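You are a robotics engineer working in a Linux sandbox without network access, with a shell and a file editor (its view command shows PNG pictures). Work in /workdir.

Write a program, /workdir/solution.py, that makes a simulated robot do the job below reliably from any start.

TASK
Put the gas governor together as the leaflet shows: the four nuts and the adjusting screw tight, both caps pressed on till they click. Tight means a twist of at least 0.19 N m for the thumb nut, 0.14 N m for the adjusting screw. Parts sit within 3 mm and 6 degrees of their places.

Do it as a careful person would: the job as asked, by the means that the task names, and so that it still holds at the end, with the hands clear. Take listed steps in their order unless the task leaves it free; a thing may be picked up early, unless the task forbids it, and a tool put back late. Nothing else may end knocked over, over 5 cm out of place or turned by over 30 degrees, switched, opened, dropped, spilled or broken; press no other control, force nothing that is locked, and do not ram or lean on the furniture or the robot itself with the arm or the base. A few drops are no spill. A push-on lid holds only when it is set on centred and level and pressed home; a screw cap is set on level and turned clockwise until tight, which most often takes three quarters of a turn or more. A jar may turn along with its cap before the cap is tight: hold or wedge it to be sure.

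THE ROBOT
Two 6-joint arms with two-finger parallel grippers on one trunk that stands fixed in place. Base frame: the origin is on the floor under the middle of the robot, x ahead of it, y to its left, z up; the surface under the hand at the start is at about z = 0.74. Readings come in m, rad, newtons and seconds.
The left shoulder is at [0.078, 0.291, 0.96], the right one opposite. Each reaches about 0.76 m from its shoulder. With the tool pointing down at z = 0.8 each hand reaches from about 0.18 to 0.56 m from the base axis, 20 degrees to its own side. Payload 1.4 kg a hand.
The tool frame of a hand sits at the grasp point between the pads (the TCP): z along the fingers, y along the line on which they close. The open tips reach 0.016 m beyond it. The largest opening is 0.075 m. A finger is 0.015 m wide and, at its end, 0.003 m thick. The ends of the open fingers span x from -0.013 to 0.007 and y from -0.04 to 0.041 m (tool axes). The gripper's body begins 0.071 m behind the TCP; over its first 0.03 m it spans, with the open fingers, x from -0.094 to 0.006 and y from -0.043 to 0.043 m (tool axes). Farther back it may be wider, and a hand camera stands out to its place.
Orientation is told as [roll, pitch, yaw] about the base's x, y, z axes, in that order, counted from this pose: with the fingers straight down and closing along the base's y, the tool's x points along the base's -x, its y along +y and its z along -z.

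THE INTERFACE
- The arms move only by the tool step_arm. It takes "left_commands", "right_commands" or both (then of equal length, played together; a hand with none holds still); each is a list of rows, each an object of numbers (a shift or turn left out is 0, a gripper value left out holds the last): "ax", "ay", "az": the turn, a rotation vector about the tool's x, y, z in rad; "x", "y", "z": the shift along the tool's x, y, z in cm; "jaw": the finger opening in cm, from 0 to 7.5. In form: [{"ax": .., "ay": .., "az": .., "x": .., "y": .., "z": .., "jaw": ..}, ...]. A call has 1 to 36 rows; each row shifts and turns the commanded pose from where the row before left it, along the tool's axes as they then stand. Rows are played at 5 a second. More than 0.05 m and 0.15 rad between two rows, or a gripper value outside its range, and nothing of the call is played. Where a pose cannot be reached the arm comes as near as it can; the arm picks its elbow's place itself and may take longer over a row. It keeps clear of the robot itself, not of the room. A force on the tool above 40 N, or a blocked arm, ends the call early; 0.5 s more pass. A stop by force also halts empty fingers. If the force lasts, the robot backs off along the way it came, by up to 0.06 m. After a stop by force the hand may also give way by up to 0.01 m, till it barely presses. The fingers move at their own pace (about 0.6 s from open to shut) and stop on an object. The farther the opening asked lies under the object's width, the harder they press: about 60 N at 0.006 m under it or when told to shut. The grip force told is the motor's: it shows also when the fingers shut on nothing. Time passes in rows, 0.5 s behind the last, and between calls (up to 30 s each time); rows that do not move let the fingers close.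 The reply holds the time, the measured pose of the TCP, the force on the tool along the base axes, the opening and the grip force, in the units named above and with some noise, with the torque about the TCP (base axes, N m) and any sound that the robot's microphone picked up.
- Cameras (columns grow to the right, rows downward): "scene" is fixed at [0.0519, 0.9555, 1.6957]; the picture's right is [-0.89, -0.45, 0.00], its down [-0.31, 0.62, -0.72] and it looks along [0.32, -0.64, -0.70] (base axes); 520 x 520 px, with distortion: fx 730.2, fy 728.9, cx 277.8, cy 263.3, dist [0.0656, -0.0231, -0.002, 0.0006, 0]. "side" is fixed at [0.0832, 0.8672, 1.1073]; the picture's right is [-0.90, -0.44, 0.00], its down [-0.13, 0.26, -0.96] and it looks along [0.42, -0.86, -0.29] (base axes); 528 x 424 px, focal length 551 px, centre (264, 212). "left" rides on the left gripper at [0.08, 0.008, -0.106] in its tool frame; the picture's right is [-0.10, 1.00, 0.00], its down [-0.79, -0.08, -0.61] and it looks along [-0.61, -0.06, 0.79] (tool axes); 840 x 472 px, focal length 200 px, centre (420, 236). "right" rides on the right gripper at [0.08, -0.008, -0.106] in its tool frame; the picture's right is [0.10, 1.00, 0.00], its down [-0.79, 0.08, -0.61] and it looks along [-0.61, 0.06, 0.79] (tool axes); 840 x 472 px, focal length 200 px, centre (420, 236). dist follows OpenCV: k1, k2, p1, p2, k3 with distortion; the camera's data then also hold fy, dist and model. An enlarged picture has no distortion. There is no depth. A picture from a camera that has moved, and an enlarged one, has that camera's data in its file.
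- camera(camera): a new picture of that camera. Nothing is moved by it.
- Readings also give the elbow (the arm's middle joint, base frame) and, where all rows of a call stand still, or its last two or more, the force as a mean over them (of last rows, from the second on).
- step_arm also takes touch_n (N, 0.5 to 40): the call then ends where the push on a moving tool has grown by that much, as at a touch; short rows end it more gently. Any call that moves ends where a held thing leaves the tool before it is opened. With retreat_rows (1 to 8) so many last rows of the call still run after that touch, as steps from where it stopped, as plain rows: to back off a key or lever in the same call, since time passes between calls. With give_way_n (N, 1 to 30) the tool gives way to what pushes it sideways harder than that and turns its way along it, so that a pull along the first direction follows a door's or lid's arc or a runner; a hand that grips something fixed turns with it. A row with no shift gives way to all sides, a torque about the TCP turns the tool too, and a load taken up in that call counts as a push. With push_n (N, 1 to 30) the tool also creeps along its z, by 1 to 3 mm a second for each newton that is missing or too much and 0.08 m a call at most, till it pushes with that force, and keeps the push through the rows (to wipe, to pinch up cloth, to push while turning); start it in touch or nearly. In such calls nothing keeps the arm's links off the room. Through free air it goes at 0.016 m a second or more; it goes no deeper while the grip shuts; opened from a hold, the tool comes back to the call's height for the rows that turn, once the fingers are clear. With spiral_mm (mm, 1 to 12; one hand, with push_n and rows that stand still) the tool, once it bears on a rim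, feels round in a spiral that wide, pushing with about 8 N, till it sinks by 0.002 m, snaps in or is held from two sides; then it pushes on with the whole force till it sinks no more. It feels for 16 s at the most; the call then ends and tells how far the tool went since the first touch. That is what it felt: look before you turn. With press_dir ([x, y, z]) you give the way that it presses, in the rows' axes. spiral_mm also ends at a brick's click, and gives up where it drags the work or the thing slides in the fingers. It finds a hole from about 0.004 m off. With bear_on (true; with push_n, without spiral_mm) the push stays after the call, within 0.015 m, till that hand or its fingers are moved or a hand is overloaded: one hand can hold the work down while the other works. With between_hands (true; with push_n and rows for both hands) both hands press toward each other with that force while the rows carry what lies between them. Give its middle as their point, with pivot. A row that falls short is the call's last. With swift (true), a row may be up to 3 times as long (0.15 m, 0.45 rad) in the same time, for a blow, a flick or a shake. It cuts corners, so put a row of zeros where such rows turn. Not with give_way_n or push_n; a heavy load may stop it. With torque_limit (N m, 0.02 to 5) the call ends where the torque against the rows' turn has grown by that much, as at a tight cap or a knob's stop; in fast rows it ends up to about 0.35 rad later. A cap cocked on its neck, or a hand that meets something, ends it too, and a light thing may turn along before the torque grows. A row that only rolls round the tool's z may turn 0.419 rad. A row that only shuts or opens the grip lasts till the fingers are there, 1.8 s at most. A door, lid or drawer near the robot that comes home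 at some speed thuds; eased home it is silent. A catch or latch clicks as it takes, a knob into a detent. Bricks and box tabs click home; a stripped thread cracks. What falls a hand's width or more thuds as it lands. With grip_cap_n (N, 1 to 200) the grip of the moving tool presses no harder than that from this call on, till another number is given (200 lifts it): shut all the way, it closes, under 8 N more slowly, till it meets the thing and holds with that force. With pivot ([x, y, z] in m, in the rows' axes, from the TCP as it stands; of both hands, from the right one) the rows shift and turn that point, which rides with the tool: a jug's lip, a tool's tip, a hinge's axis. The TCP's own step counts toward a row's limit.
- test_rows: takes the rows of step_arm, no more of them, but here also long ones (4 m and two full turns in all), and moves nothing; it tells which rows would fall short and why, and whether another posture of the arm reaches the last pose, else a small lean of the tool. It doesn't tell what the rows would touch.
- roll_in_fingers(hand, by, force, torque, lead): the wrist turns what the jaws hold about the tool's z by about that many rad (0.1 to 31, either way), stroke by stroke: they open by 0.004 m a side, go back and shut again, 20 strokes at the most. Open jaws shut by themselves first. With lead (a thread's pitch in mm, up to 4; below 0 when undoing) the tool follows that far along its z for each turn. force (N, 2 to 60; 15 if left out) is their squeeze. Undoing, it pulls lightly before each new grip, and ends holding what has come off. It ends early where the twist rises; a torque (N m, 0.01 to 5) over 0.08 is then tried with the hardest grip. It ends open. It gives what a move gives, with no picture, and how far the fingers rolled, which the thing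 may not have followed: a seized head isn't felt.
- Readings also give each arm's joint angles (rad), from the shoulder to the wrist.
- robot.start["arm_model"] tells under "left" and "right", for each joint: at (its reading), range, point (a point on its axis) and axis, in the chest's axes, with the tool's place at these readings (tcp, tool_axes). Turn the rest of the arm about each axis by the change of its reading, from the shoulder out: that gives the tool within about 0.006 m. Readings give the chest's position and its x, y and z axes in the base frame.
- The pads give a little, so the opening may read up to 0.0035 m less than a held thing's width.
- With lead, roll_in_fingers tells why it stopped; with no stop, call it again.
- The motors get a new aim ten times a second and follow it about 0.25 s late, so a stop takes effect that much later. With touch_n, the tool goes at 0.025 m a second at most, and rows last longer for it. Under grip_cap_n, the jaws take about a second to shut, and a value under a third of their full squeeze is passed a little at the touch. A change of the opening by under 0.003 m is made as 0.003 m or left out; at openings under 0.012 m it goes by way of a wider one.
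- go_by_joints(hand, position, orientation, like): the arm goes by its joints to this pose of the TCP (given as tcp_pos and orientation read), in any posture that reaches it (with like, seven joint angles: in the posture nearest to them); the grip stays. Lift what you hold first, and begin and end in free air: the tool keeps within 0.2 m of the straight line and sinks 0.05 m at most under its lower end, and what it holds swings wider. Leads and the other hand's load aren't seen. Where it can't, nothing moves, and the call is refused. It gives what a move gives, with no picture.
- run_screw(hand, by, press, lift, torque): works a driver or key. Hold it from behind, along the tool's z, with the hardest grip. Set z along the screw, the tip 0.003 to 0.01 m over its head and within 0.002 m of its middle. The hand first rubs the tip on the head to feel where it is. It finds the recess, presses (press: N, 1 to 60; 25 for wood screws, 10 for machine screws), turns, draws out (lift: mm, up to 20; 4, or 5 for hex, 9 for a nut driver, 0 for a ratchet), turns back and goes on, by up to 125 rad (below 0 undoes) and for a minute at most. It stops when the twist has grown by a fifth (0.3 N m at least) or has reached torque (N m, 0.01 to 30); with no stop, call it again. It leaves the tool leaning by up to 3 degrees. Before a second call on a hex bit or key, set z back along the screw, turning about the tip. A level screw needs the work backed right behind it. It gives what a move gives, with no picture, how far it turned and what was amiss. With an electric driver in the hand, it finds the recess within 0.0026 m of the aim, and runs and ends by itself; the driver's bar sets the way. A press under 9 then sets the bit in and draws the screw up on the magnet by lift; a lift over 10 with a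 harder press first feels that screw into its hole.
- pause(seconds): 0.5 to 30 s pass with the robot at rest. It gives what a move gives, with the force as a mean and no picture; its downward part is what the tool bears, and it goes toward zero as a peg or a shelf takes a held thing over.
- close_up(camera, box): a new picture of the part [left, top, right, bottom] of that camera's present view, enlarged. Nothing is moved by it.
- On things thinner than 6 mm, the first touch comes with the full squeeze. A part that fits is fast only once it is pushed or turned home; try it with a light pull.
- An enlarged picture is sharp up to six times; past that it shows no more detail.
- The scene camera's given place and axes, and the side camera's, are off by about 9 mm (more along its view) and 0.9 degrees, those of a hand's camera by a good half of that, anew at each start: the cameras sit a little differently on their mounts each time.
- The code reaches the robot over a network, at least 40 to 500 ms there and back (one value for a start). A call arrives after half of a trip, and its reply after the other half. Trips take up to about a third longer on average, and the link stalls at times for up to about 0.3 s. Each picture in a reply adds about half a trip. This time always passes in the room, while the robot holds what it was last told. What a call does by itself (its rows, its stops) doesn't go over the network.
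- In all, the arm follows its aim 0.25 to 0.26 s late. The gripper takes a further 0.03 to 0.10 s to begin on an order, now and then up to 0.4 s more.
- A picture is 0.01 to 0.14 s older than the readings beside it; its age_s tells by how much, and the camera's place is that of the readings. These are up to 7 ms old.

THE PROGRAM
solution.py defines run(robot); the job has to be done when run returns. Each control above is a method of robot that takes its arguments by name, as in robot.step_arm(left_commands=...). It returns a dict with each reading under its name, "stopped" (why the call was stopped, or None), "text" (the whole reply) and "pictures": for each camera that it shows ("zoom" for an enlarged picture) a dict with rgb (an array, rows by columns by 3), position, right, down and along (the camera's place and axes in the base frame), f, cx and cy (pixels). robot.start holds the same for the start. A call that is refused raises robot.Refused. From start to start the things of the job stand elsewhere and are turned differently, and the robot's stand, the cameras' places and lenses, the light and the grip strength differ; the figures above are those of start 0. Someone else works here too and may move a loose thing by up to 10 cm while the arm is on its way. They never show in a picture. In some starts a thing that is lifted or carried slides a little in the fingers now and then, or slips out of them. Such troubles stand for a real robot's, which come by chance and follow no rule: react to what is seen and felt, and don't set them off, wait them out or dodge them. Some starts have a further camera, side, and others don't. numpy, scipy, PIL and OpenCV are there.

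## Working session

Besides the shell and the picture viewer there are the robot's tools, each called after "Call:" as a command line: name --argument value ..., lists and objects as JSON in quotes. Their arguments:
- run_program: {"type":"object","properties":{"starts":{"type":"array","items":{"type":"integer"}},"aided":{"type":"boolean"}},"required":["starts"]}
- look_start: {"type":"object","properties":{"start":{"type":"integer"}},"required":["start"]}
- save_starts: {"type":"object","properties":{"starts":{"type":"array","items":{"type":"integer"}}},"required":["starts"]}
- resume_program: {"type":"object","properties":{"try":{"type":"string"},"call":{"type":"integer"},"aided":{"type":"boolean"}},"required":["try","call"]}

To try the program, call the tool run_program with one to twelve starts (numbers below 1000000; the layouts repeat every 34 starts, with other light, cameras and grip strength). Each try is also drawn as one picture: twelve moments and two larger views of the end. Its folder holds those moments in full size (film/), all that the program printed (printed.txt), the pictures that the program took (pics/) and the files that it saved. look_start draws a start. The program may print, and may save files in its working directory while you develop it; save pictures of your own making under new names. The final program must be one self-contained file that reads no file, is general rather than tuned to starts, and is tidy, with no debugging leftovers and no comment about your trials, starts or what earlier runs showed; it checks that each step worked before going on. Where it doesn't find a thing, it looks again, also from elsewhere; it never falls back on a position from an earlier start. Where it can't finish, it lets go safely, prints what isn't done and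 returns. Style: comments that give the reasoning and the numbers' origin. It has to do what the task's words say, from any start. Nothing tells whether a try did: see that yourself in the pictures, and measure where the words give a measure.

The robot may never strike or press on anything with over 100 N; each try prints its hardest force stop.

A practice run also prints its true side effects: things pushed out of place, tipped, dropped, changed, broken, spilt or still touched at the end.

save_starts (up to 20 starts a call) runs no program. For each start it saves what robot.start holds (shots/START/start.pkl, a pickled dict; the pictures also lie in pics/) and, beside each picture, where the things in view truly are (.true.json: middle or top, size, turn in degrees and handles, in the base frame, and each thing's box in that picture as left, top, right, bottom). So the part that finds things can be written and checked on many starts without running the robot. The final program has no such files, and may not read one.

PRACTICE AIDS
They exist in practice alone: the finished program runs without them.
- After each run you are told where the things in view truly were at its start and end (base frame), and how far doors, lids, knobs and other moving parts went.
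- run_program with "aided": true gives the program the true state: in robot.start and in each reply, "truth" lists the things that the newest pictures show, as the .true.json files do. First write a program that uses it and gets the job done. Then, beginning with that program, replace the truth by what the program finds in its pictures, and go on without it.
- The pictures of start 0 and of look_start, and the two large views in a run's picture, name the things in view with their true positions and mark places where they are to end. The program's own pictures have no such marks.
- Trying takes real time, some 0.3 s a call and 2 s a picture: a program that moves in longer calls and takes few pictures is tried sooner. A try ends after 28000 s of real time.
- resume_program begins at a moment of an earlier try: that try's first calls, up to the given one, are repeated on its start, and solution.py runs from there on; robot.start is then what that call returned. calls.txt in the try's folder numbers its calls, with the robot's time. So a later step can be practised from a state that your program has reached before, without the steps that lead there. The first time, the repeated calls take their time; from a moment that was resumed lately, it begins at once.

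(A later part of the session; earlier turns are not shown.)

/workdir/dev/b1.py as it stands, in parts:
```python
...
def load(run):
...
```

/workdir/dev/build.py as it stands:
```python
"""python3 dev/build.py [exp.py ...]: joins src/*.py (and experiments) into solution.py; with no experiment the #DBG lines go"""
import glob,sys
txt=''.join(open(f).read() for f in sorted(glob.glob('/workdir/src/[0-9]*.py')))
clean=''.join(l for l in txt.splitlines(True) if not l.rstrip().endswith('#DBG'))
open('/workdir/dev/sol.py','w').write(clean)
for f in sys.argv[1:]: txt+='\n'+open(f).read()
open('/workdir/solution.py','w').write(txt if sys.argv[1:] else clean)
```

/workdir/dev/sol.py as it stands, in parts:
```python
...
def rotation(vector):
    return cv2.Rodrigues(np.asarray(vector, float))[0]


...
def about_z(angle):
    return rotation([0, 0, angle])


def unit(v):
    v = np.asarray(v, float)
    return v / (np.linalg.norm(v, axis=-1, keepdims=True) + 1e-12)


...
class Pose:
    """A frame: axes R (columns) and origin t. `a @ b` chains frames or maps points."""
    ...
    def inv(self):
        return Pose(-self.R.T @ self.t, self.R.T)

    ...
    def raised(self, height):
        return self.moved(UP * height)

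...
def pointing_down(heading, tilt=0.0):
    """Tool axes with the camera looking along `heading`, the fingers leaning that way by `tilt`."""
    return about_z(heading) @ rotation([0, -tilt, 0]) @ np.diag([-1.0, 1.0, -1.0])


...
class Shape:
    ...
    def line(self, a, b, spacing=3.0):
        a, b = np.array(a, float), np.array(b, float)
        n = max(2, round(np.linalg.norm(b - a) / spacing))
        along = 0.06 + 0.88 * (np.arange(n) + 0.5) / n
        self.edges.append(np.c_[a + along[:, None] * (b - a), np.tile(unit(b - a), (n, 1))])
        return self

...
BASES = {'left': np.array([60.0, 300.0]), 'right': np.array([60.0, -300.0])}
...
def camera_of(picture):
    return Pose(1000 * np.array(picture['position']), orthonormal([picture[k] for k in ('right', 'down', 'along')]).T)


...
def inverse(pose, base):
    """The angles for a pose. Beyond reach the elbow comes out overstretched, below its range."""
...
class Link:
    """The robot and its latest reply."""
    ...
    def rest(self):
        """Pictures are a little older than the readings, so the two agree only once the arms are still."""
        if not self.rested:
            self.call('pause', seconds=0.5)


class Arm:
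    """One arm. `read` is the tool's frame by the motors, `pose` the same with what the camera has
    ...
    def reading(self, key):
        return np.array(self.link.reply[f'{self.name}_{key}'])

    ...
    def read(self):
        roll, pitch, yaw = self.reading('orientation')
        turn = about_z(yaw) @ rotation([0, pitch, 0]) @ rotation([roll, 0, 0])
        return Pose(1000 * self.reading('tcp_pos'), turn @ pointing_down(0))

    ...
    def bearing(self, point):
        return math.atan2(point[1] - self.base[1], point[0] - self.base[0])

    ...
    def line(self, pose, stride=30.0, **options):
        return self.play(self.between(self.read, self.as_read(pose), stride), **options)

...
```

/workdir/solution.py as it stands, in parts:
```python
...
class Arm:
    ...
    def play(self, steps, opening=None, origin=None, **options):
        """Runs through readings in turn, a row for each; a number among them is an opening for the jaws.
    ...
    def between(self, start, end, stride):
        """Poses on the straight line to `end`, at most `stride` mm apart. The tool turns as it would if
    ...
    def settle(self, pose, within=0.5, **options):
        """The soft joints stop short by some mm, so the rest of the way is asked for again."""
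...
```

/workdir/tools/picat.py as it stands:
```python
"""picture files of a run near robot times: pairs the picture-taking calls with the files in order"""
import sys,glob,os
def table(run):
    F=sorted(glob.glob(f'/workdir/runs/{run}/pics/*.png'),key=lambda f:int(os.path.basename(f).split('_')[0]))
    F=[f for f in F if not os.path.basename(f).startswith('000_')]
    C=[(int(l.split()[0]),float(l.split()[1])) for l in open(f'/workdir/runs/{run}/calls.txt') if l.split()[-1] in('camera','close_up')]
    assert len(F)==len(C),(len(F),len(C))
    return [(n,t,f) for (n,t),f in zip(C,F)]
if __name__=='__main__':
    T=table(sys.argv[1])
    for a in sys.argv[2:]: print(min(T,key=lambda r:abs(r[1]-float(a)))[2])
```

View /tmp/m1.png

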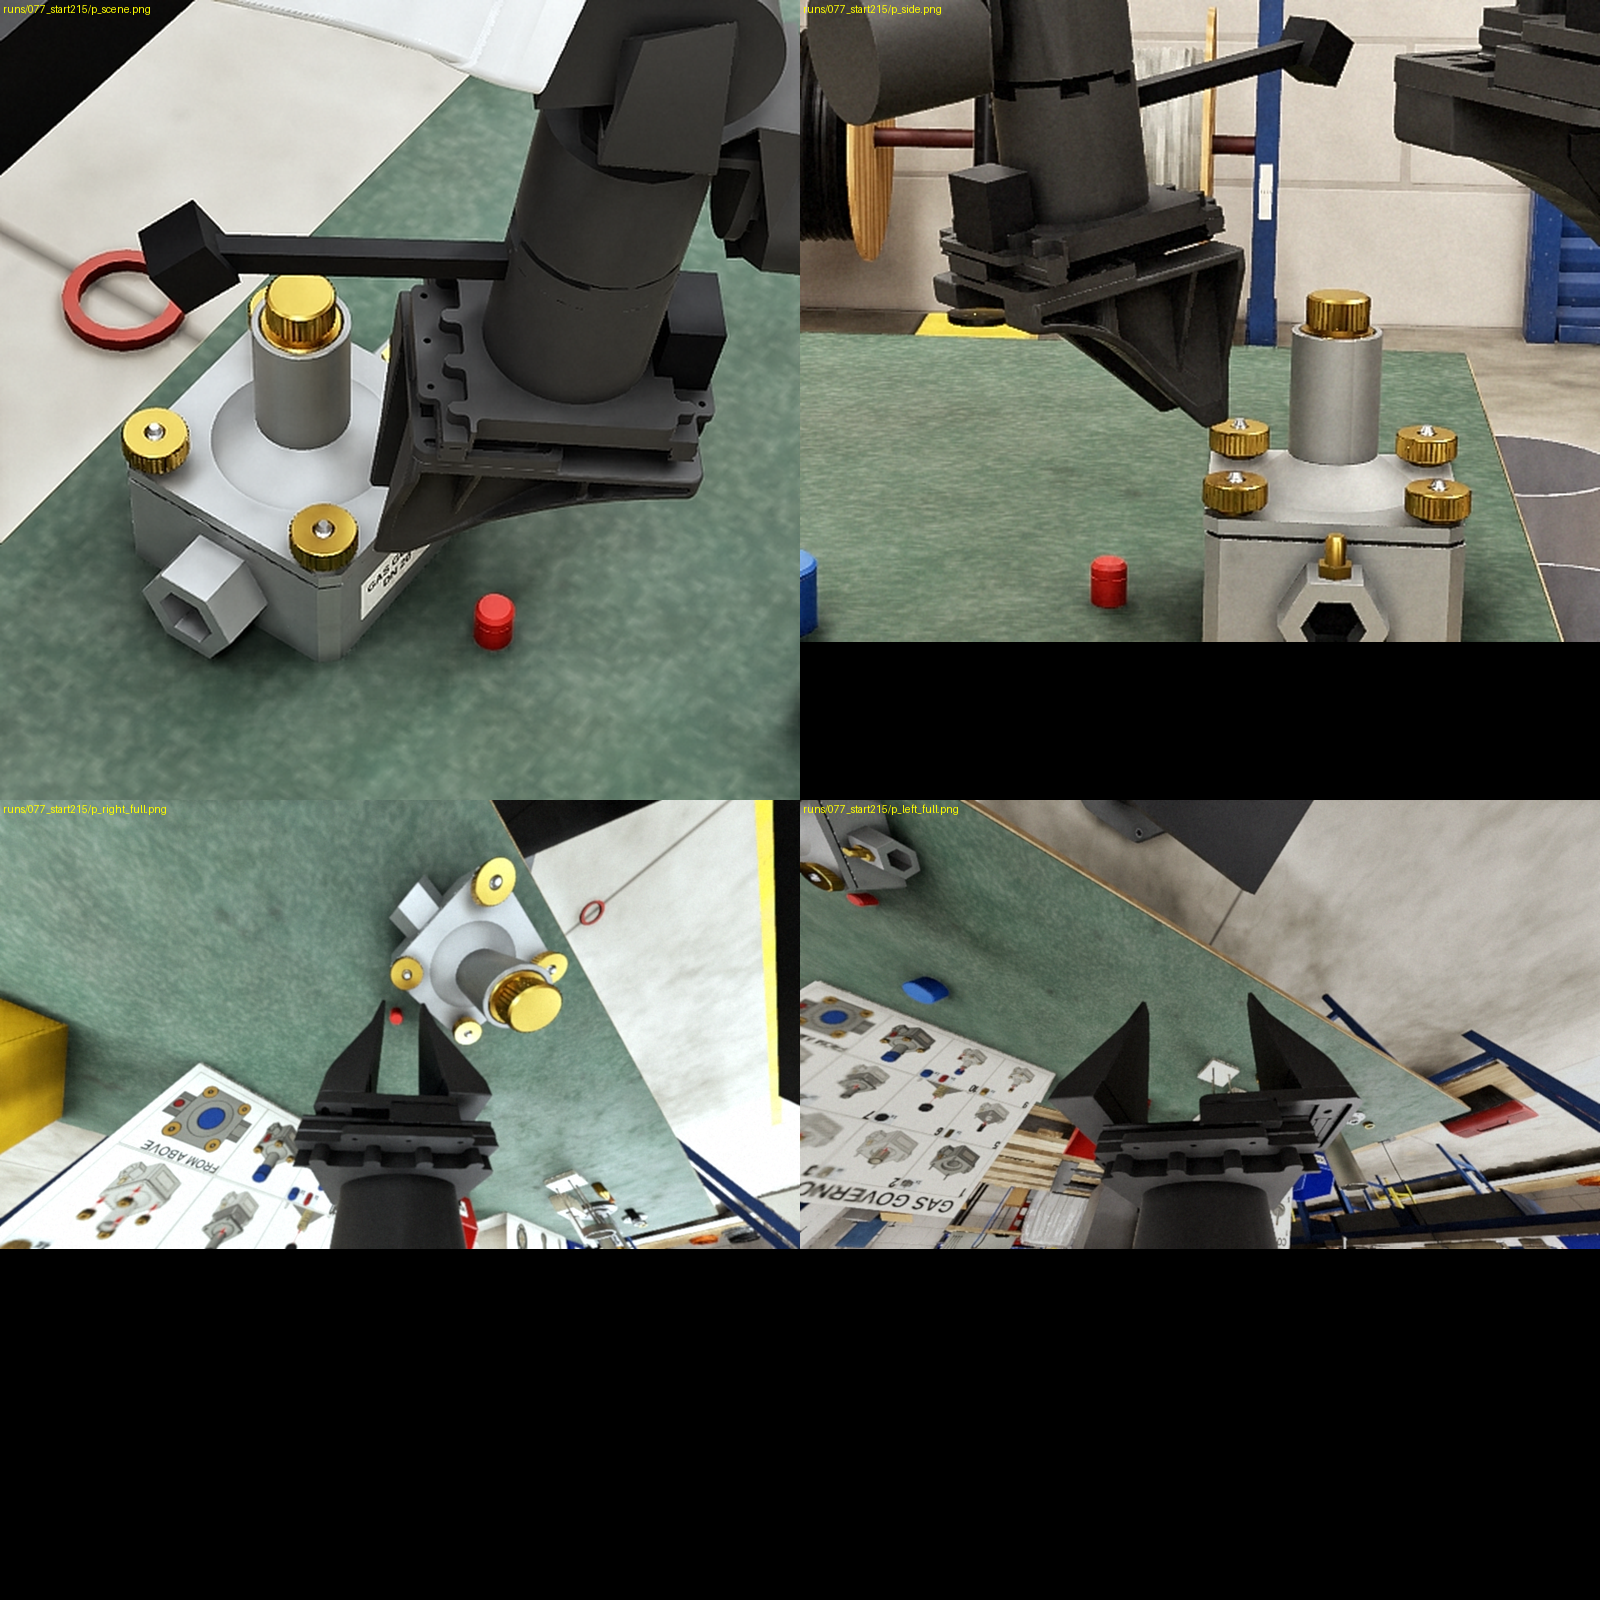

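```bash
cd /workdir; cat > /tmp/trace.py <<'EOF'
import sys, json, numpy as np
sys.path.insert(0,'tools'); sys.path.insert(0,'dev')
import picat
from sol import *
T=picat.table('076_start215')
mount=None
for n,t,f in T:
    if n<1130 or n>1490: continue
    j=json.load(open(f.replace('.png','.json')))
    if mount is None: print(j); mount=1
    if 'zoom' in f or n in (1409,1471):
        p=np.array(j['position'])*1000; R=np.array([j['right'],j['down'],j['along']]).T
        M=np.array([[0.10,1.0,0],[-0.79,0.08,-0.61],[-0.61,0.06,0.79]]).T
        Rt=R@np.linalg.inv(M); tcp=p-Rt@[80,-8,-106]
        print(n,t,f.split('/')[-1],tcp.round(0),Rt[:,2].round(2), round(np.degrees(np.arctan2(-Rt[1,0],-Rt[0,0]))))
EOF
python3 /tmp/trace.py
```

```text
{'position': [0.3174, -0.0234, 0.9472], 'right': [-0.6539, 0.7529, 0.0746], 'down': [0.6016, 0.4576, 0.6548], 'along': [0.4589, 0.4731, -0.7521], 'f': 312.7, 'cx': 421.6, 'cy': 368.5, 'age_s': 0.042}
1144 1771.1 1212_zoom.png [377.  39. 846.] [-0.01  0.1  -1.  ] 35
1145 1772.5 1213_zoom.png [377.  39. 846.] [-0.01  0.1  -1.  ] 35
1152 1783.0 1220_zoom.png [ 633. -294.  803.] [ 0.55  0.07 -0.83] -1
1158 1789.0 1226_zoom.png [ 631. -293.  796.] [ 0.55  0.07 -0.83] 0
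1165 1798.0 1233_zoom.png [ 629. -292.  788.] [ 0.54  0.08 -0.84] 0
1170 1804.4 1239_zoom.png [ 481. -306.  916.] [ 0.54  0.06 -0.84] -2
1179 1816.7 1248_zoom.png [ 483. -305.  803.] [ 0.55  0.07 -0.83] -2
1186 1825.7 1255_zoom.png [ 486. -305.  795.] [ 0.06  0.07 -1.  ] -2
1192 1831.7 1261_zoom.png [ 486. -305.  786.] [ 0.06  0.07 -1.  ] -2
1202 1843.6 1271_zoom.png [ 488. -306.  782.] [ 0.07  0.07 -1.  ] -2
1206 1850.5 1275_zoom.png [341.   2. 911.] [-0.01  0.09 -1.  ] 44
1207 1851.0 1276_zoom.png [341.   2. 911.] [-0.01  0.09 -1.  ] 44
1211 1855.8 1280_zoom.png [339.  -1. 903.] [-0.01  0.09 -1.  ] 44
1216 1861.0 1285_zoom.png [339.  -1. 899.] [-0.01  0.1  -1.  ] 44
1230 1877.5 1299_zoom.png [340.  -2. 910.] [-0.02  0.09 -1.  ] 44
1231 1879.2 1300_zoom.png [340.  -2. 910.] [-0.02  0.09 -1.  ] 44
1235 1886.2 1304_zoom.png [337.  -2. 914.] [-0.02  0.09 -1.  ] 164
1244 1914.0 1314_zoom.png [338.  -1. 884.] [-0.02  0.09 -1.  ] 164
1251 1931.2 1321_zoom.png [337.  -1. 886.] [-0.01  0.09 -1.  ] 164
1261 1945.2 1331_zoom.png [337.  -1. 911.] [-0.02  0.1  -1.  ] 153
1262 1946.7 1332_zoom.png [337.  -1. 911.] [-0.02  0.1  -1.  ] 153
1276 1966.9 1346_zoom.png [401. -24. 807.] [-0.08  0.04 -1.  ] 36
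1279 1970.1 1349_zoom.png [398. -26. 808.] [-0.13  0.02 -0.99] 36
1331 2046.7 1402_zoom.png [398. -17. 949.] [ 0.03  0.11 -1.  ] 36
1351 2073.4 1422_zoom.png [400. -26. 807.] [-0.07  0.04 -1.  ] 36
1354 2076.6 1425_zoom.png [397. -28. 808.] [-0.12  0.02 -1.  ] 36
1406 2153.2 1478_zoom.png [403. -15. 950.] [ 0.04  0.12 -0.99] 36
1409 2157.5 1481_right.png [420. -12. 910.] [ 0.02  0.1  -1.  ] 36
1412 2161.2 1484_zoom.png [402. -26. 806.] [-0.08  0.05 -1.  ] 36
1415 2164.4 1487_zoom.png [399. -26. 808.] [-0.12  0.03 -0.99] 36
1468 2242.4 1541_zoom.png [399. -16. 948.] [ 0.03  0.12 -0.99] 36
1471 2246.8 1544_right.png [418. -15. 913.] [ 0.01  0.1  -1.  ] 36
1474 2250.4 1547_zoom.png [409. -21. 792.] [-0.05  0.05 -1.  ] 36
1480 2256.6 1553_zoom.png [430.  -4. 783.] [ 0.01  0.1  -1.  ] 36
1487 2265.6 1560_zoom.png [432.  -3. 776.] [ 0.01  0.1  -1.  ] 36
```

```bash
cd /workdir; cat > dev/probe215.py <<'EOF'
def run(robot):
    link = Link(robot)
    arm = Arm.__new__(Arm); arm.link=link; arm.name='right'; arm.side=-1; arm.base=BASES['right']; arm.error=np.zeros(18); arm.grasp=None
    def P(t, z, head, turn=-26):
        R = pointing_down(math.radians(head)); z = unit(np.array(z,float))
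        ax = np.cross(R[:,2], z); R = rotation(ax) @ R
        B = Pose([*arm.base,0])
        return B @ Pose(R=about_z(math.radians(turn))) @ B.inv() @ Pose(t, R)
    def tell(tag, goal):
        r = arm.read; j = arm.reading('joint angles')
        b = about_z(-arm.bearing(goal.t))
        extra=[l for l in link.reply['text'].splitlines() if not l.startswith(('left','right','chest','time','stops'))]
        print(tag, 'miss', (b@(r.t-goal.t)).round(1), 'dq', (inverse(r,arm.base)-inverse(goal,arm.base)).round(3)[1:4], 'q', inverse(r,arm.base).round(3)[1:4], extra[:2])
    arm.line(arm.read.raised(70))
    far = P([250,-120,960],[0,0,-1],36)
    pre = P([399,-16,948],[0.03,0.12,-1],36); top = P([420,-12,910],[0.02,0.10,-1],36); hov = P([431,-4,790],[0.01,0.10,-1],36)
    print('q', *[inverse(p,arm.base).round(3) for p in (pre,top,hov)])
    for mode in ('one','thirds','quarter first','slow'):
        arm.line(far); arm.line(pre); arm.line(pre); tell('pre',pre)
        arm.line(top); tell('top',top); link.rest()
        mid = lambda f: Pose(top.t+(hov.t-top.t)*f, hov.R)
        if mode=='one': arm.line(hov); tell(mode,hov)
        if mode=='slow': arm.line(hov,stride=6); tell(mode,hov)
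        if mode=='thirds':
            for f in (1/3,2/3,1): arm.line(mid(f)); tell(mode,mid(f))
        if mode=='quarter first':
            for f in (1/4,1): arm.line(mid(f)); tell(mode,mid(f))
        arm.line(top)
EOF
python3 dev/build.py dev/dbg.py dev/probe215.py
```

```text
(no output)
```

Call:
resume_program --try "076_start215" --call 1417 --aided true

```text
start 215: the program ran to its end; ended at 2225 s after 32 calls; force stops 0; side effects: none; picture: runs/078_start215/film.png
truly, at the start (base frame, m): governor body middle [0.538, -0.13, 0.775], turned 159.0 degrees; filter ring middle [0.341, 0.322, 0.756], turned -119.0 degrees; valve spindle middle [0.309, 0.128, 0.762], turned 11.0 degrees; diaphragm middle [0.534, 0.193, 0.75], turned 155.0 degrees; spring middle [0.393, 0.161, 0.759], turned -136.0 degrees; spring button middle [0.42, 0.069, 0.747], turned 36.0 degrees; governor cover middle [0.361, -0.198, 0.775], turned -144.0 degrees; thumb nut middle [0.347, 0.004, 0.746], turned 104.0 degrees; thumb nut middle [0.571, -0.437, 0.746], turned -6.0 degrees; thumb nut middle [0.46, -0.384, 0.746], turned 62.0 degrees; thumb nut middle [0.44, -0.315, 0.746], turned -176.0 degrees; adjusting screw middle [0.633, -0.289, 0.752], turned -157.0 degrees; dust cap middle [0.57, 0.031, 0.753], turned 174.0 degrees; test point cap middle [0.434, -0.013, 0.749], turned 123.0 degrees; swirl disc middle [0.495, 0.62, 0.791], turned -90.0 degrees; swirl disc rest middle [0.495, 0.62, 0.745], turned -90.0 degrees
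truly, at the end (base frame, m): governor body middle [0.344, -0.013, 0.775], turned 90.0 degrees; diaphragm middle [0.344, -0.012, 0.796], turned -90.0 degrees; governor cover middle [0.344, -0.013, 0.823], turned -90.0 degrees; thumb nut middle [0.304, -0.051, 0.8], turned -112.0 degrees; thumb nut middle [0.383, 0.026, 0.8], turned 117.0 degrees; thumb nut middle [0.382, -0.052, 0.8], turned 10.0 degrees; thumb nut middle [0.305, 0.027, 0.8], turned -92.0 degrees; adjusting screw middle [0.344, -0.013, 0.861], turned -113.0 degrees; dust cap middle [0.57, 0.031, 0.753], turned 174.0 degrees; test point cap middle [0.434, -0.013, 0.749], turned 123.0 degrees; swirl disc middle [0.495, 0.62, 0.791], turned -90.0 degrees; governor leaflet middle [0.792, 0.034, 0.873], turned -99.0 degrees; parts bin middle [0.82, -0.36, 0.8], turned -88.0 degrees; swirl disc rest middle [0.495, 0.62, 0.745], turned -90.0 degrees
q [ 0.21  0.84  0.76  1.45  0.07 -0.04] [ 0.20  0.97  0.66  1.43  0.07 -0.02] [ 0.19  1.09  0.91  1.07  0.07 -0.02]
pre miss [ 4.50 -0.20  0.30] dq [ 0.01 -0.01 -0.01] q [0.84 0.74 1.44] []
top miss [-6.80  1.00  1.00] dq [-0.03  0.05 -0.01] q [0.95 0.71 1.42] []
one miss [-1.60 -0.20 -1.30] dq [ 0.01 -0.01  0.01] q [1.10 0.90 1.08] []
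pre miss [ 5.80 -0.70  1.40] dq [ 0.01 -0.02 -0.01] q [0.85 0.73 1.44] []
top miss [-4.30  0.10 -0.80] dq [-0.01  0.03 -0.00] q [0.96 0.69 1.43] []
thirds miss [-5.10  1.40  1.60] dq [-0.01  0.01  0.01] q [0.98 0.80 1.31] []
thirds miss [ 1.20 -0.50  1.50] dq [ 0.00 -0.01  0.00] q [1.03 0.86 1.17] []
thirds miss [-0.00 -0.10 -0.10] dq [ 0.00 -0.00  0.00] q [1.10 0.91 1.07] []
pre miss [ 0.20 -0.40  0.30] dq [-0.01  0.01 -0.01] q [0.83 0.76 1.44] []
top miss [0.20 0.60 1.20] dq [-0.01  0.01 -0.01] q [0.96 0.67 1.42] []
quarter first miss [-4.70  0.20  0.10] dq [ 0.00 -0.01  0.02] q [0.99 0.75 1.35] []
quarter first miss [ 0.20  0.90 -0.50] dq [ 0.00 -0.00  0.00] q [1.10 0.91 1.07] []
pre miss [ 4.40 -0.10  1.80] dq [ 0.00 -0.02 -0.01] q [0.84 0.74 1.45] []
top miss [-6.70 -0.40 -0.40] dq [-0.02  0.04 -0.00] q [0.95 0.71 1.43] []
slow miss [-1.30 -1.10  0.20] dq [ 0.00 -0.00  0.01] q [1.09 0.91 1.07] []
```

```bash
cd /workdir; python3 - <<'EOF'
s=open('dev/probe215.py').read()
i=s.index("    arm.line(arm.read.raised(70))")
s=s[:i]+'''    arm.line(arm.read.raised(70))
    for turn,out in ((0,0),(-26,4),(-26,7),(-26,10),(-26,14),(0,7)):
        far = P([250,-120,960],[0,0,-1],36,turn)
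        pre = P([399,-16,948],[0.03,0.12,-1],36,turn); hov = P([431,-4,790],[0.01,0.10,-1],36,turn)
        top = P([420+out*0.8,-12+out*0.6,910],[0.02,0.10,-1],36,turn)
        print('--',turn,out,inverse(top,arm.base).round(3)[1:4])
        arm.line(far); arm.line(pre); arm.line(pre); tell('pre',pre)
        arm.line(top); tell('top',top); link.rest()
        arm.line(hov); tell('hov',hov)
        arm.line(P([420,-12,910],[0.02,0.10,-1],36,turn))
'''
open('dev/probe215.py','w').write(s)
EOF
python3 dev/build.py dev/dbg.py dev/probe215.py
```

```text
(no output)
```

Call:
resume_program --try "076_start215" --call 1417 --aided true

```text
start 215: the program ran to its end; ended at 2244 s after 43 calls; force stops 0; side effects: none; picture: runs/079_start215/film.png
truly, at the start (base frame, m): governor body middle [0.538, -0.13, 0.775], turned 159.0 degrees; filter ring middle [0.341, 0.322, 0.756], turned -119.0 degrees; valve spindle middle [0.309, 0.128, 0.762], turned 11.0 degrees; diaphragm middle [0.534, 0.193, 0.75], turned 155.0 degrees; spring middle [0.393, 0.161, 0.759], turned -136.0 degrees; spring button middle [0.42, 0.069, 0.747], turned 36.0 degrees; governor cover middle [0.361, -0.198, 0.775], turned -144.0 degrees; thumb nut middle [0.347, 0.004, 0.746], turned 104.0 degrees; thumb nut middle [0.571, -0.437, 0.746], turned -6.0 degrees; thumb nut middle [0.46, -0.384, 0.746], turned 62.0 degrees; thumb nut middle [0.44, -0.315, 0.746], turned -176.0 degrees; adjusting screw middle [0.633, -0.289, 0.752], turned -157.0 degrees; dust cap middle [0.57, 0.031, 0.753], turned 174.0 degrees; test point cap middle [0.434, -0.013, 0.749], turned 123.0 degrees; swirl disc middle [0.495, 0.62, 0.791], turned -90.0 degrees; swirl disc rest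 middle [0.495, 0.62, 0.745], turned -90.0 degrees
truly, at the end (base frame, m): governor body middle [0.343, -0.013, 0.775], turned 89.0 degrees; diaphragm middle [0.343, -0.013, 0.796], turned -91.0 degrees; governor cover middle [0.344, -0.013, 0.823], turned -91.0 degrees; thumb nut middle [0.304, -0.051, 0.8], turned -112.0 degrees; thumb nut middle [0.383, 0.026, 0.8], turned 117.0 degrees; thumb nut middle [0.382, -0.052, 0.8], turned 10.0 degrees; thumb nut middle [0.305, 0.027, 0.8], turned -92.0 degrees; adjusting screw middle [0.344, -0.013, 0.861], turned -113.0 degrees; dust cap middle [0.57, 0.031, 0.753], turned 174.0 degrees; test point cap middle [0.434, -0.013, 0.749], turned 123.0 degrees; swirl disc middle [0.495, 0.62, 0.791], turned -90.0 degrees; governor leaflet middle [0.792, 0.034, 0.873], turned -99.0 degrees; swirl disc rest middle [0.495, 0.62, 0.745], turned -90.0 degrees
-- 0 0 [0.97 0.66 1.43]
pre miss [ 4.40 -0.20  1.30] dq [ 0.01 -0.02 -0.00] q [0.84 0.74 1.45] []
top miss [-4.90  0.90  1.40] dq [-0.02  0.03 -0.00] q [0.95 0.70 1.43] []
hov miss [-0.80 -0.50  0.80] dq [ 0.00 -0.00  0.01] q [1.09 0.91 1.07] []
-- -26 4 [1.01 0.59 1.46]
pre miss [ 2.80 -0.90  1.30] dq [ 0.00 -0.01 -0.01] q [0.84 0.75 1.44] []
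top miss [ 9.70  1.10 -2.80] dq [-0.01  0.03 -0.06] q [1.00 0.62 1.41] []
hov miss [-21.20   0.00   3.60] dq [-0.05  0.09  0.02] q [1.05 1.00 1.08] []
-- -26 7 [1.05 0.52 1.50]
pre miss [ 2.40 -0.00  0.00] dq [-0.00  0.00 -0.01] q [0.84 0.76 1.44] []
top miss [32.80 -0.00  0.30] dq [ 0.01 -0.03 -0.11] q [1.06 0.49 1.38] []
hov miss [-59.90   0.50   4.80] dq [-0.10  0.20  0.06] q [1.00 1.11 1.13] []
-- -26 10 [1.09 0.43 1.54]
pre miss [ 3.60 -1.00  1.00] dq [ 0.00 -0.01 -0.01] q [0.84 0.74 1.44] []
top miss [35.10  0.30  1.60] dq [-0.03  0.05 -0.17] q [1.06 0.48 1.37] []
hov miss [-57.10   1.70   7.20] dq [-0.09  0.18  0.08] q [1.00 1.09 1.15] []
-- -26 14 [1.20 0.23 1.64]
pre miss [2.30 0.20 1.50] dq [-0.01  0.00 -0.01] q [0.83 0.76 1.44] []
top miss [35.50  0.20 -0.90] dq [-0.12  0.24 -0.28] q [1.08 0.47 1.36] []
hov miss [-62.50   1.20   9.20] dq [-0.09  0.18  0.10] q [1.00 1.09 1.17] []
-- 0 7 [1.05 0.52 1.50]
pre miss [-0.60  0.10  0.10] dq [-0.01  0.02 -0.01] q [0.83 0.78 1.44] []
top miss [30.00 -0.80  2.40] dq [ 0.01 -0.03 -0.10] q [1.06 0.49 1.40] []
hov miss [-49.00  -0.50   7.50] dq [-0.09  0.17  0.06] q [1.01 1.08 1.13] []
```

```bash
cd /workdir; md5sum solution.py /tmp/solution_076.py; python3 - <<'EOF'
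s=open('dev/probe215.py').read()
i=s.index("    arm.line(arm.read.raised(70))")
s=s[:i]+'''    arm.line(arm.read.raised(70))
    def at(r,z,lean=0.0):
        return Pose([60+r*math.cos(0.17),-300+r*math.sin(0.17),z],pointing_down(0.17,lean))
    home=at(350,900)
    arm.settle(home); cmd=arm.read
    def go(p):
        nonlocal cmd
        arm.play(arm.between(cmd,p,20),origin=cmd); cmd=p
    for z,lean in ((810,0),(870,0),(910,0),(950,0),(990,0),(1030,0),(900,0.5)):
        rs=[r for r in range(300,640,3) if inverse(at(r,z,lean),arm.base)[2]>0.5 and inverse(at(r,z,lean),arm.base)[3]<1.56]
        if not rs: continue
        go(at(rs[-1]-40,z,lean)); row=[]
        for r in rs[-8:]:
            p=at(r,z,lean); go(p); q=inverse(p,arm.base); d=inverse(arm.read,arm.base)-q
            row.append(f'e{q[2]:.2f} p{q[3]:.2f} dr{(about_z(-0.17)@(arm.read.t-p.t))[0]:+.0f} dt{d[1:4].sum():+.2f}')
        print(z,lean,' | '.join(row))
        go(at(rs[-1]-40,z,lean)); print('   back',(about_z(-0.17)@(arm.read.t-cmd.t)).round(0))
        go(home)
'''
open('dev/probe215.py','w').write(s)
EOF
python3 dev/build.py dev/dbg.py dev/probe215.py; grep -n "drawn_in\|LOWEST\|HIGHEST\|\.margin(\|\.bend(\|BEND" src/*.py
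```

```text
4b3186a279ccc2953d69a190d3cb6807  solution.py
5f97332b46a8f5a02fbc3cd0511b942e  /tmp/solution_076.py
src/40_arm.py:10:LOWEST = np.array([-1.6, -1.536, FOREARM_RISE + 0.3, -1.536, -1.536, -2.059])
src/40_arm.py:11:HIGHEST = np.array([1.6, 2.059, 3.054, 1.536, 1.536, 2.059])
src/40_arm.py:12:BEND = 0.55  # with the elbow straighter than this, a mm of reach takes so much angle that the arm hunts
src/40_arm.py:124:        return min((angles - LOWEST).min(), (HIGHEST - angles).min())
src/40_arm.py:141:    def drawn_in(self, pose):
src/40_arm.py:146:            if angles[2] > LOWEST[2] + 0.04 and angles[3] < HIGHEST[3] - 0.035:
src/60_handling.py:134:        return arm.drawn_in(pose.raised(max(0.0, self.bench.ceiling() + extra - lowest)))
src/60_handling.py:171:    def room(self, arm, pose, opening, rise, things, bend=BEND):
src/60_handling.py:175:        if min(arm.margin(pose), arm.margin(hover)) < 0.035 or min(arm.bend(pose), arm.bend(hover)) < bend:
src/60_handling.py:191:    def grasps(self, thing, arms, tilts, things, bend=BEND, tight=False):
src/60_handling.py:212:                        grasp.score = (min(grasp.room, 14) + 40 * min(arm.margin(pose), 0.12) - 12 * abs(tilt)
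src/60_handling.py:213:                                       + 25 * min(arm.bend(pose), 0.8) - 1.5 * abs(wrap(heading - bearing))
src/60_handling.py:223:    def onward_grasps(self, thing, arms, things, bend=BEND):
src/60_handling.py:355:        self.move(arm, arm.drawn_in(arm.pose.raised(grasp.rise)), stride=8)
src/60_handling.py:411:                                         self.onward_grasps(there, takers, things, BEND + 0.15)):
src/70_survey.py:70:            pose = arm.drawn_in(arm.aimed(np.array([*place, height]), middle, twist))
src/70_survey.py:71:            if sight in sightings or arm.margin(pose) < 0:
src/70_survey.py:143:            pose = arm.drawn_in(arm.aimed(place, spot))
src/70_survey.py:144:            pose = arm.drawn_in(arm.aimed(pose @ arm.mount.t, spot))
src/70_survey.py:147:            if (arm.margin(pose) > 0 and self.leeway(arm, pose, hull) > 30
src/80_assembly.py:65:        return arm.drawn_in(self.hand_at(step, heading, step.rest + step.shape.height + 14))
src/80_assembly.py:160:                        key=lambda shift: min(arm.margin(tool(step.entry + 8).moved(shift)), 0.1) + shift[0] / 5000)
```

Call:
resume_program --try "076_start215" --call 1417 --aided true

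```text
start 215: the program ran to its end; ended at 2263 s after 70 calls; force stops 0; side effects: none; picture: runs/080_start215/film.png
truly, at the start (base frame, m): governor body middle [0.538, -0.13, 0.775], turned 159.0 degrees; filter ring middle [0.341, 0.322, 0.756], turned -119.0 degrees; valve spindle middle [0.309, 0.128, 0.762], turned 11.0 degrees; diaphragm middle [0.534, 0.193, 0.75], turned 155.0 degrees; spring middle [0.393, 0.161, 0.759], turned -136.0 degrees; spring button middle [0.42, 0.069, 0.747], turned 36.0 degrees; governor cover middle [0.361, -0.198, 0.775], turned -144.0 degrees; thumb nut middle [0.347, 0.004, 0.746], turned 104.0 degrees; thumb nut middle [0.571, -0.437, 0.746], turned -6.0 degrees; thumb nut middle [0.46, -0.384, 0.746], turned 62.0 degrees; thumb nut middle [0.44, -0.315, 0.746], turned -176.0 degrees; adjusting screw middle [0.633, -0.289, 0.752], turned -157.0 degrees; dust cap middle [0.57, 0.031, 0.753], turned 174.0 degrees; test point cap middle [0.434, -0.013, 0.749], turned 123.0 degrees; swirl disc middle [0.495, 0.62, 0.791], turned -90.0 degrees; swirl disc rest middle [0.495, 0.62, 0.745], turned -90.0 degrees
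truly, at the end (base frame, m): governor body middle [0.344, -0.013, 0.775], turned 90.0 degrees; diaphragm middle [0.344, -0.012, 0.796], turned -90.0 degrees; governor cover middle [0.344, -0.013, 0.823], turned -90.0 degrees; thumb nut middle [0.304, -0.051, 0.8], turned -112.0 degrees; thumb nut middle [0.383, 0.026, 0.8], turned 117.0 degrees; thumb nut middle [0.382, -0.052, 0.8], turned 10.0 degrees; thumb nut middle [0.305, 0.027, 0.8], turned -92.0 degrees; adjusting screw middle [0.344, -0.013, 0.861], turned -113.0 degrees; dust cap middle [0.57, 0.031, 0.753], turned 174.0 degrees; test point cap middle [0.434, -0.013, 0.749], turned 123.0 degrees; swirl disc middle [0.495, 0.62, 0.791], turned -90.0 degrees; swirl disc rest middle [0.495, 0.62, 0.745], turned -90.0 degrees
810 0 e0.90 p1.18 dr-0 dt+0.00 | e0.86 p1.20 dr-0 dt+0.00 | e0.82 p1.22 dr-1 dt+0.00 | e0.78 p1.24 dr-0 dt+0.00 | e0.74 p1.26 dr+0 dt+0.00 | e0.69 p1.28 dr+0 dt-0.00 | e0.64 p1.31 dr+0 dt-0.00 | e0.57 p1.34 dr+0 dt-0.00
   back [1.00 0.00 0.00]
870 0 e0.86 p1.32 dr+0 dt-0.00 | e0.82 p1.34 dr+0 dt+0.00 | e0.78 p1.36 dr+1 dt+0.00 | e0.74 p1.38 dr+0 dt+0.00 | e0.69 p1.40 dr+0 dt+0.00 | e0.64 p1.43 dr+5 dt-0.02 | e0.58 p1.46 dr+21 dt-0.08 | e0.51 p1.49 dr+35 dt-0.14
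   back [-1.00 -0.00 -0.00]
910 0 e0.90 p1.39 dr-1 dt+0.00 | e0.86 p1.41 dr-1 dt+0.00 | e0.83 p1.43 dr-1 dt+0.00 | e0.79 p1.44 dr-1 dt+0.00 | e0.75 p1.46 dr+4 dt-0.02 | e0.70 p1.48 dr+9 dt-0.04 | e0.65 p1.51 dr+19 dt-0.08 | e0.60 p1.53 dr+30 dt-0.13
   back [ 0.00 -0.00 -1.00]
950 0 e0.98 p1.45 dr-0 dt+0.00 | e0.95 p1.46 dr+0 dt+0.00 | e0.92 p1.48 dr+2 dt-0.01 | e0.89 p1.49 dr+5 dt-0.02 | e0.85 p1.50 dr+10 dt-0.04 | e0.82 p1.52 dr+12 dt-0.05 | e0.78 p1.54 dr+18 dt-0.07 | e0.74 p1.55 dr+17 dt-0.08
   back [-1.00 -1.00 -0.00]
990 0 e1.14 p1.49 dr-1 dt+0.00 | e1.12 p1.50 dr-1 dt-0.00 | e1.10 p1.51 dr+2 dt-0.01 | e1.07 p1.51 dr+6 dt-0.03 | e1.05 p1.52 dr+8 dt-0.03 | e1.03 p1.53 dr+9 dt-0.04 | e1.00 p1.54 dr+9 dt-0.04 | e0.97 p1.55 dr+11 dt-0.06
   back [-1.00 -1.00 -1.00]
900 0.5 e0.89 p0.86 dr-0 dt-0.00 | e0.85 p0.88 dr-0 dt-0.00 | e0.81 p0.89 dr-1 dt+0.00 | e0.77 p0.91 dr-1 dt+0.00 | e0.73 p0.93 dr-1 dt+0.00 | e0.68 p0.95 dr-1 dt-0.00 | e0.63 p0.98 dr-1 dt-0.00 | e0.57 p1.01 dr-1 dt-0.00
   back [-1.00 -0.00  0.00]
```

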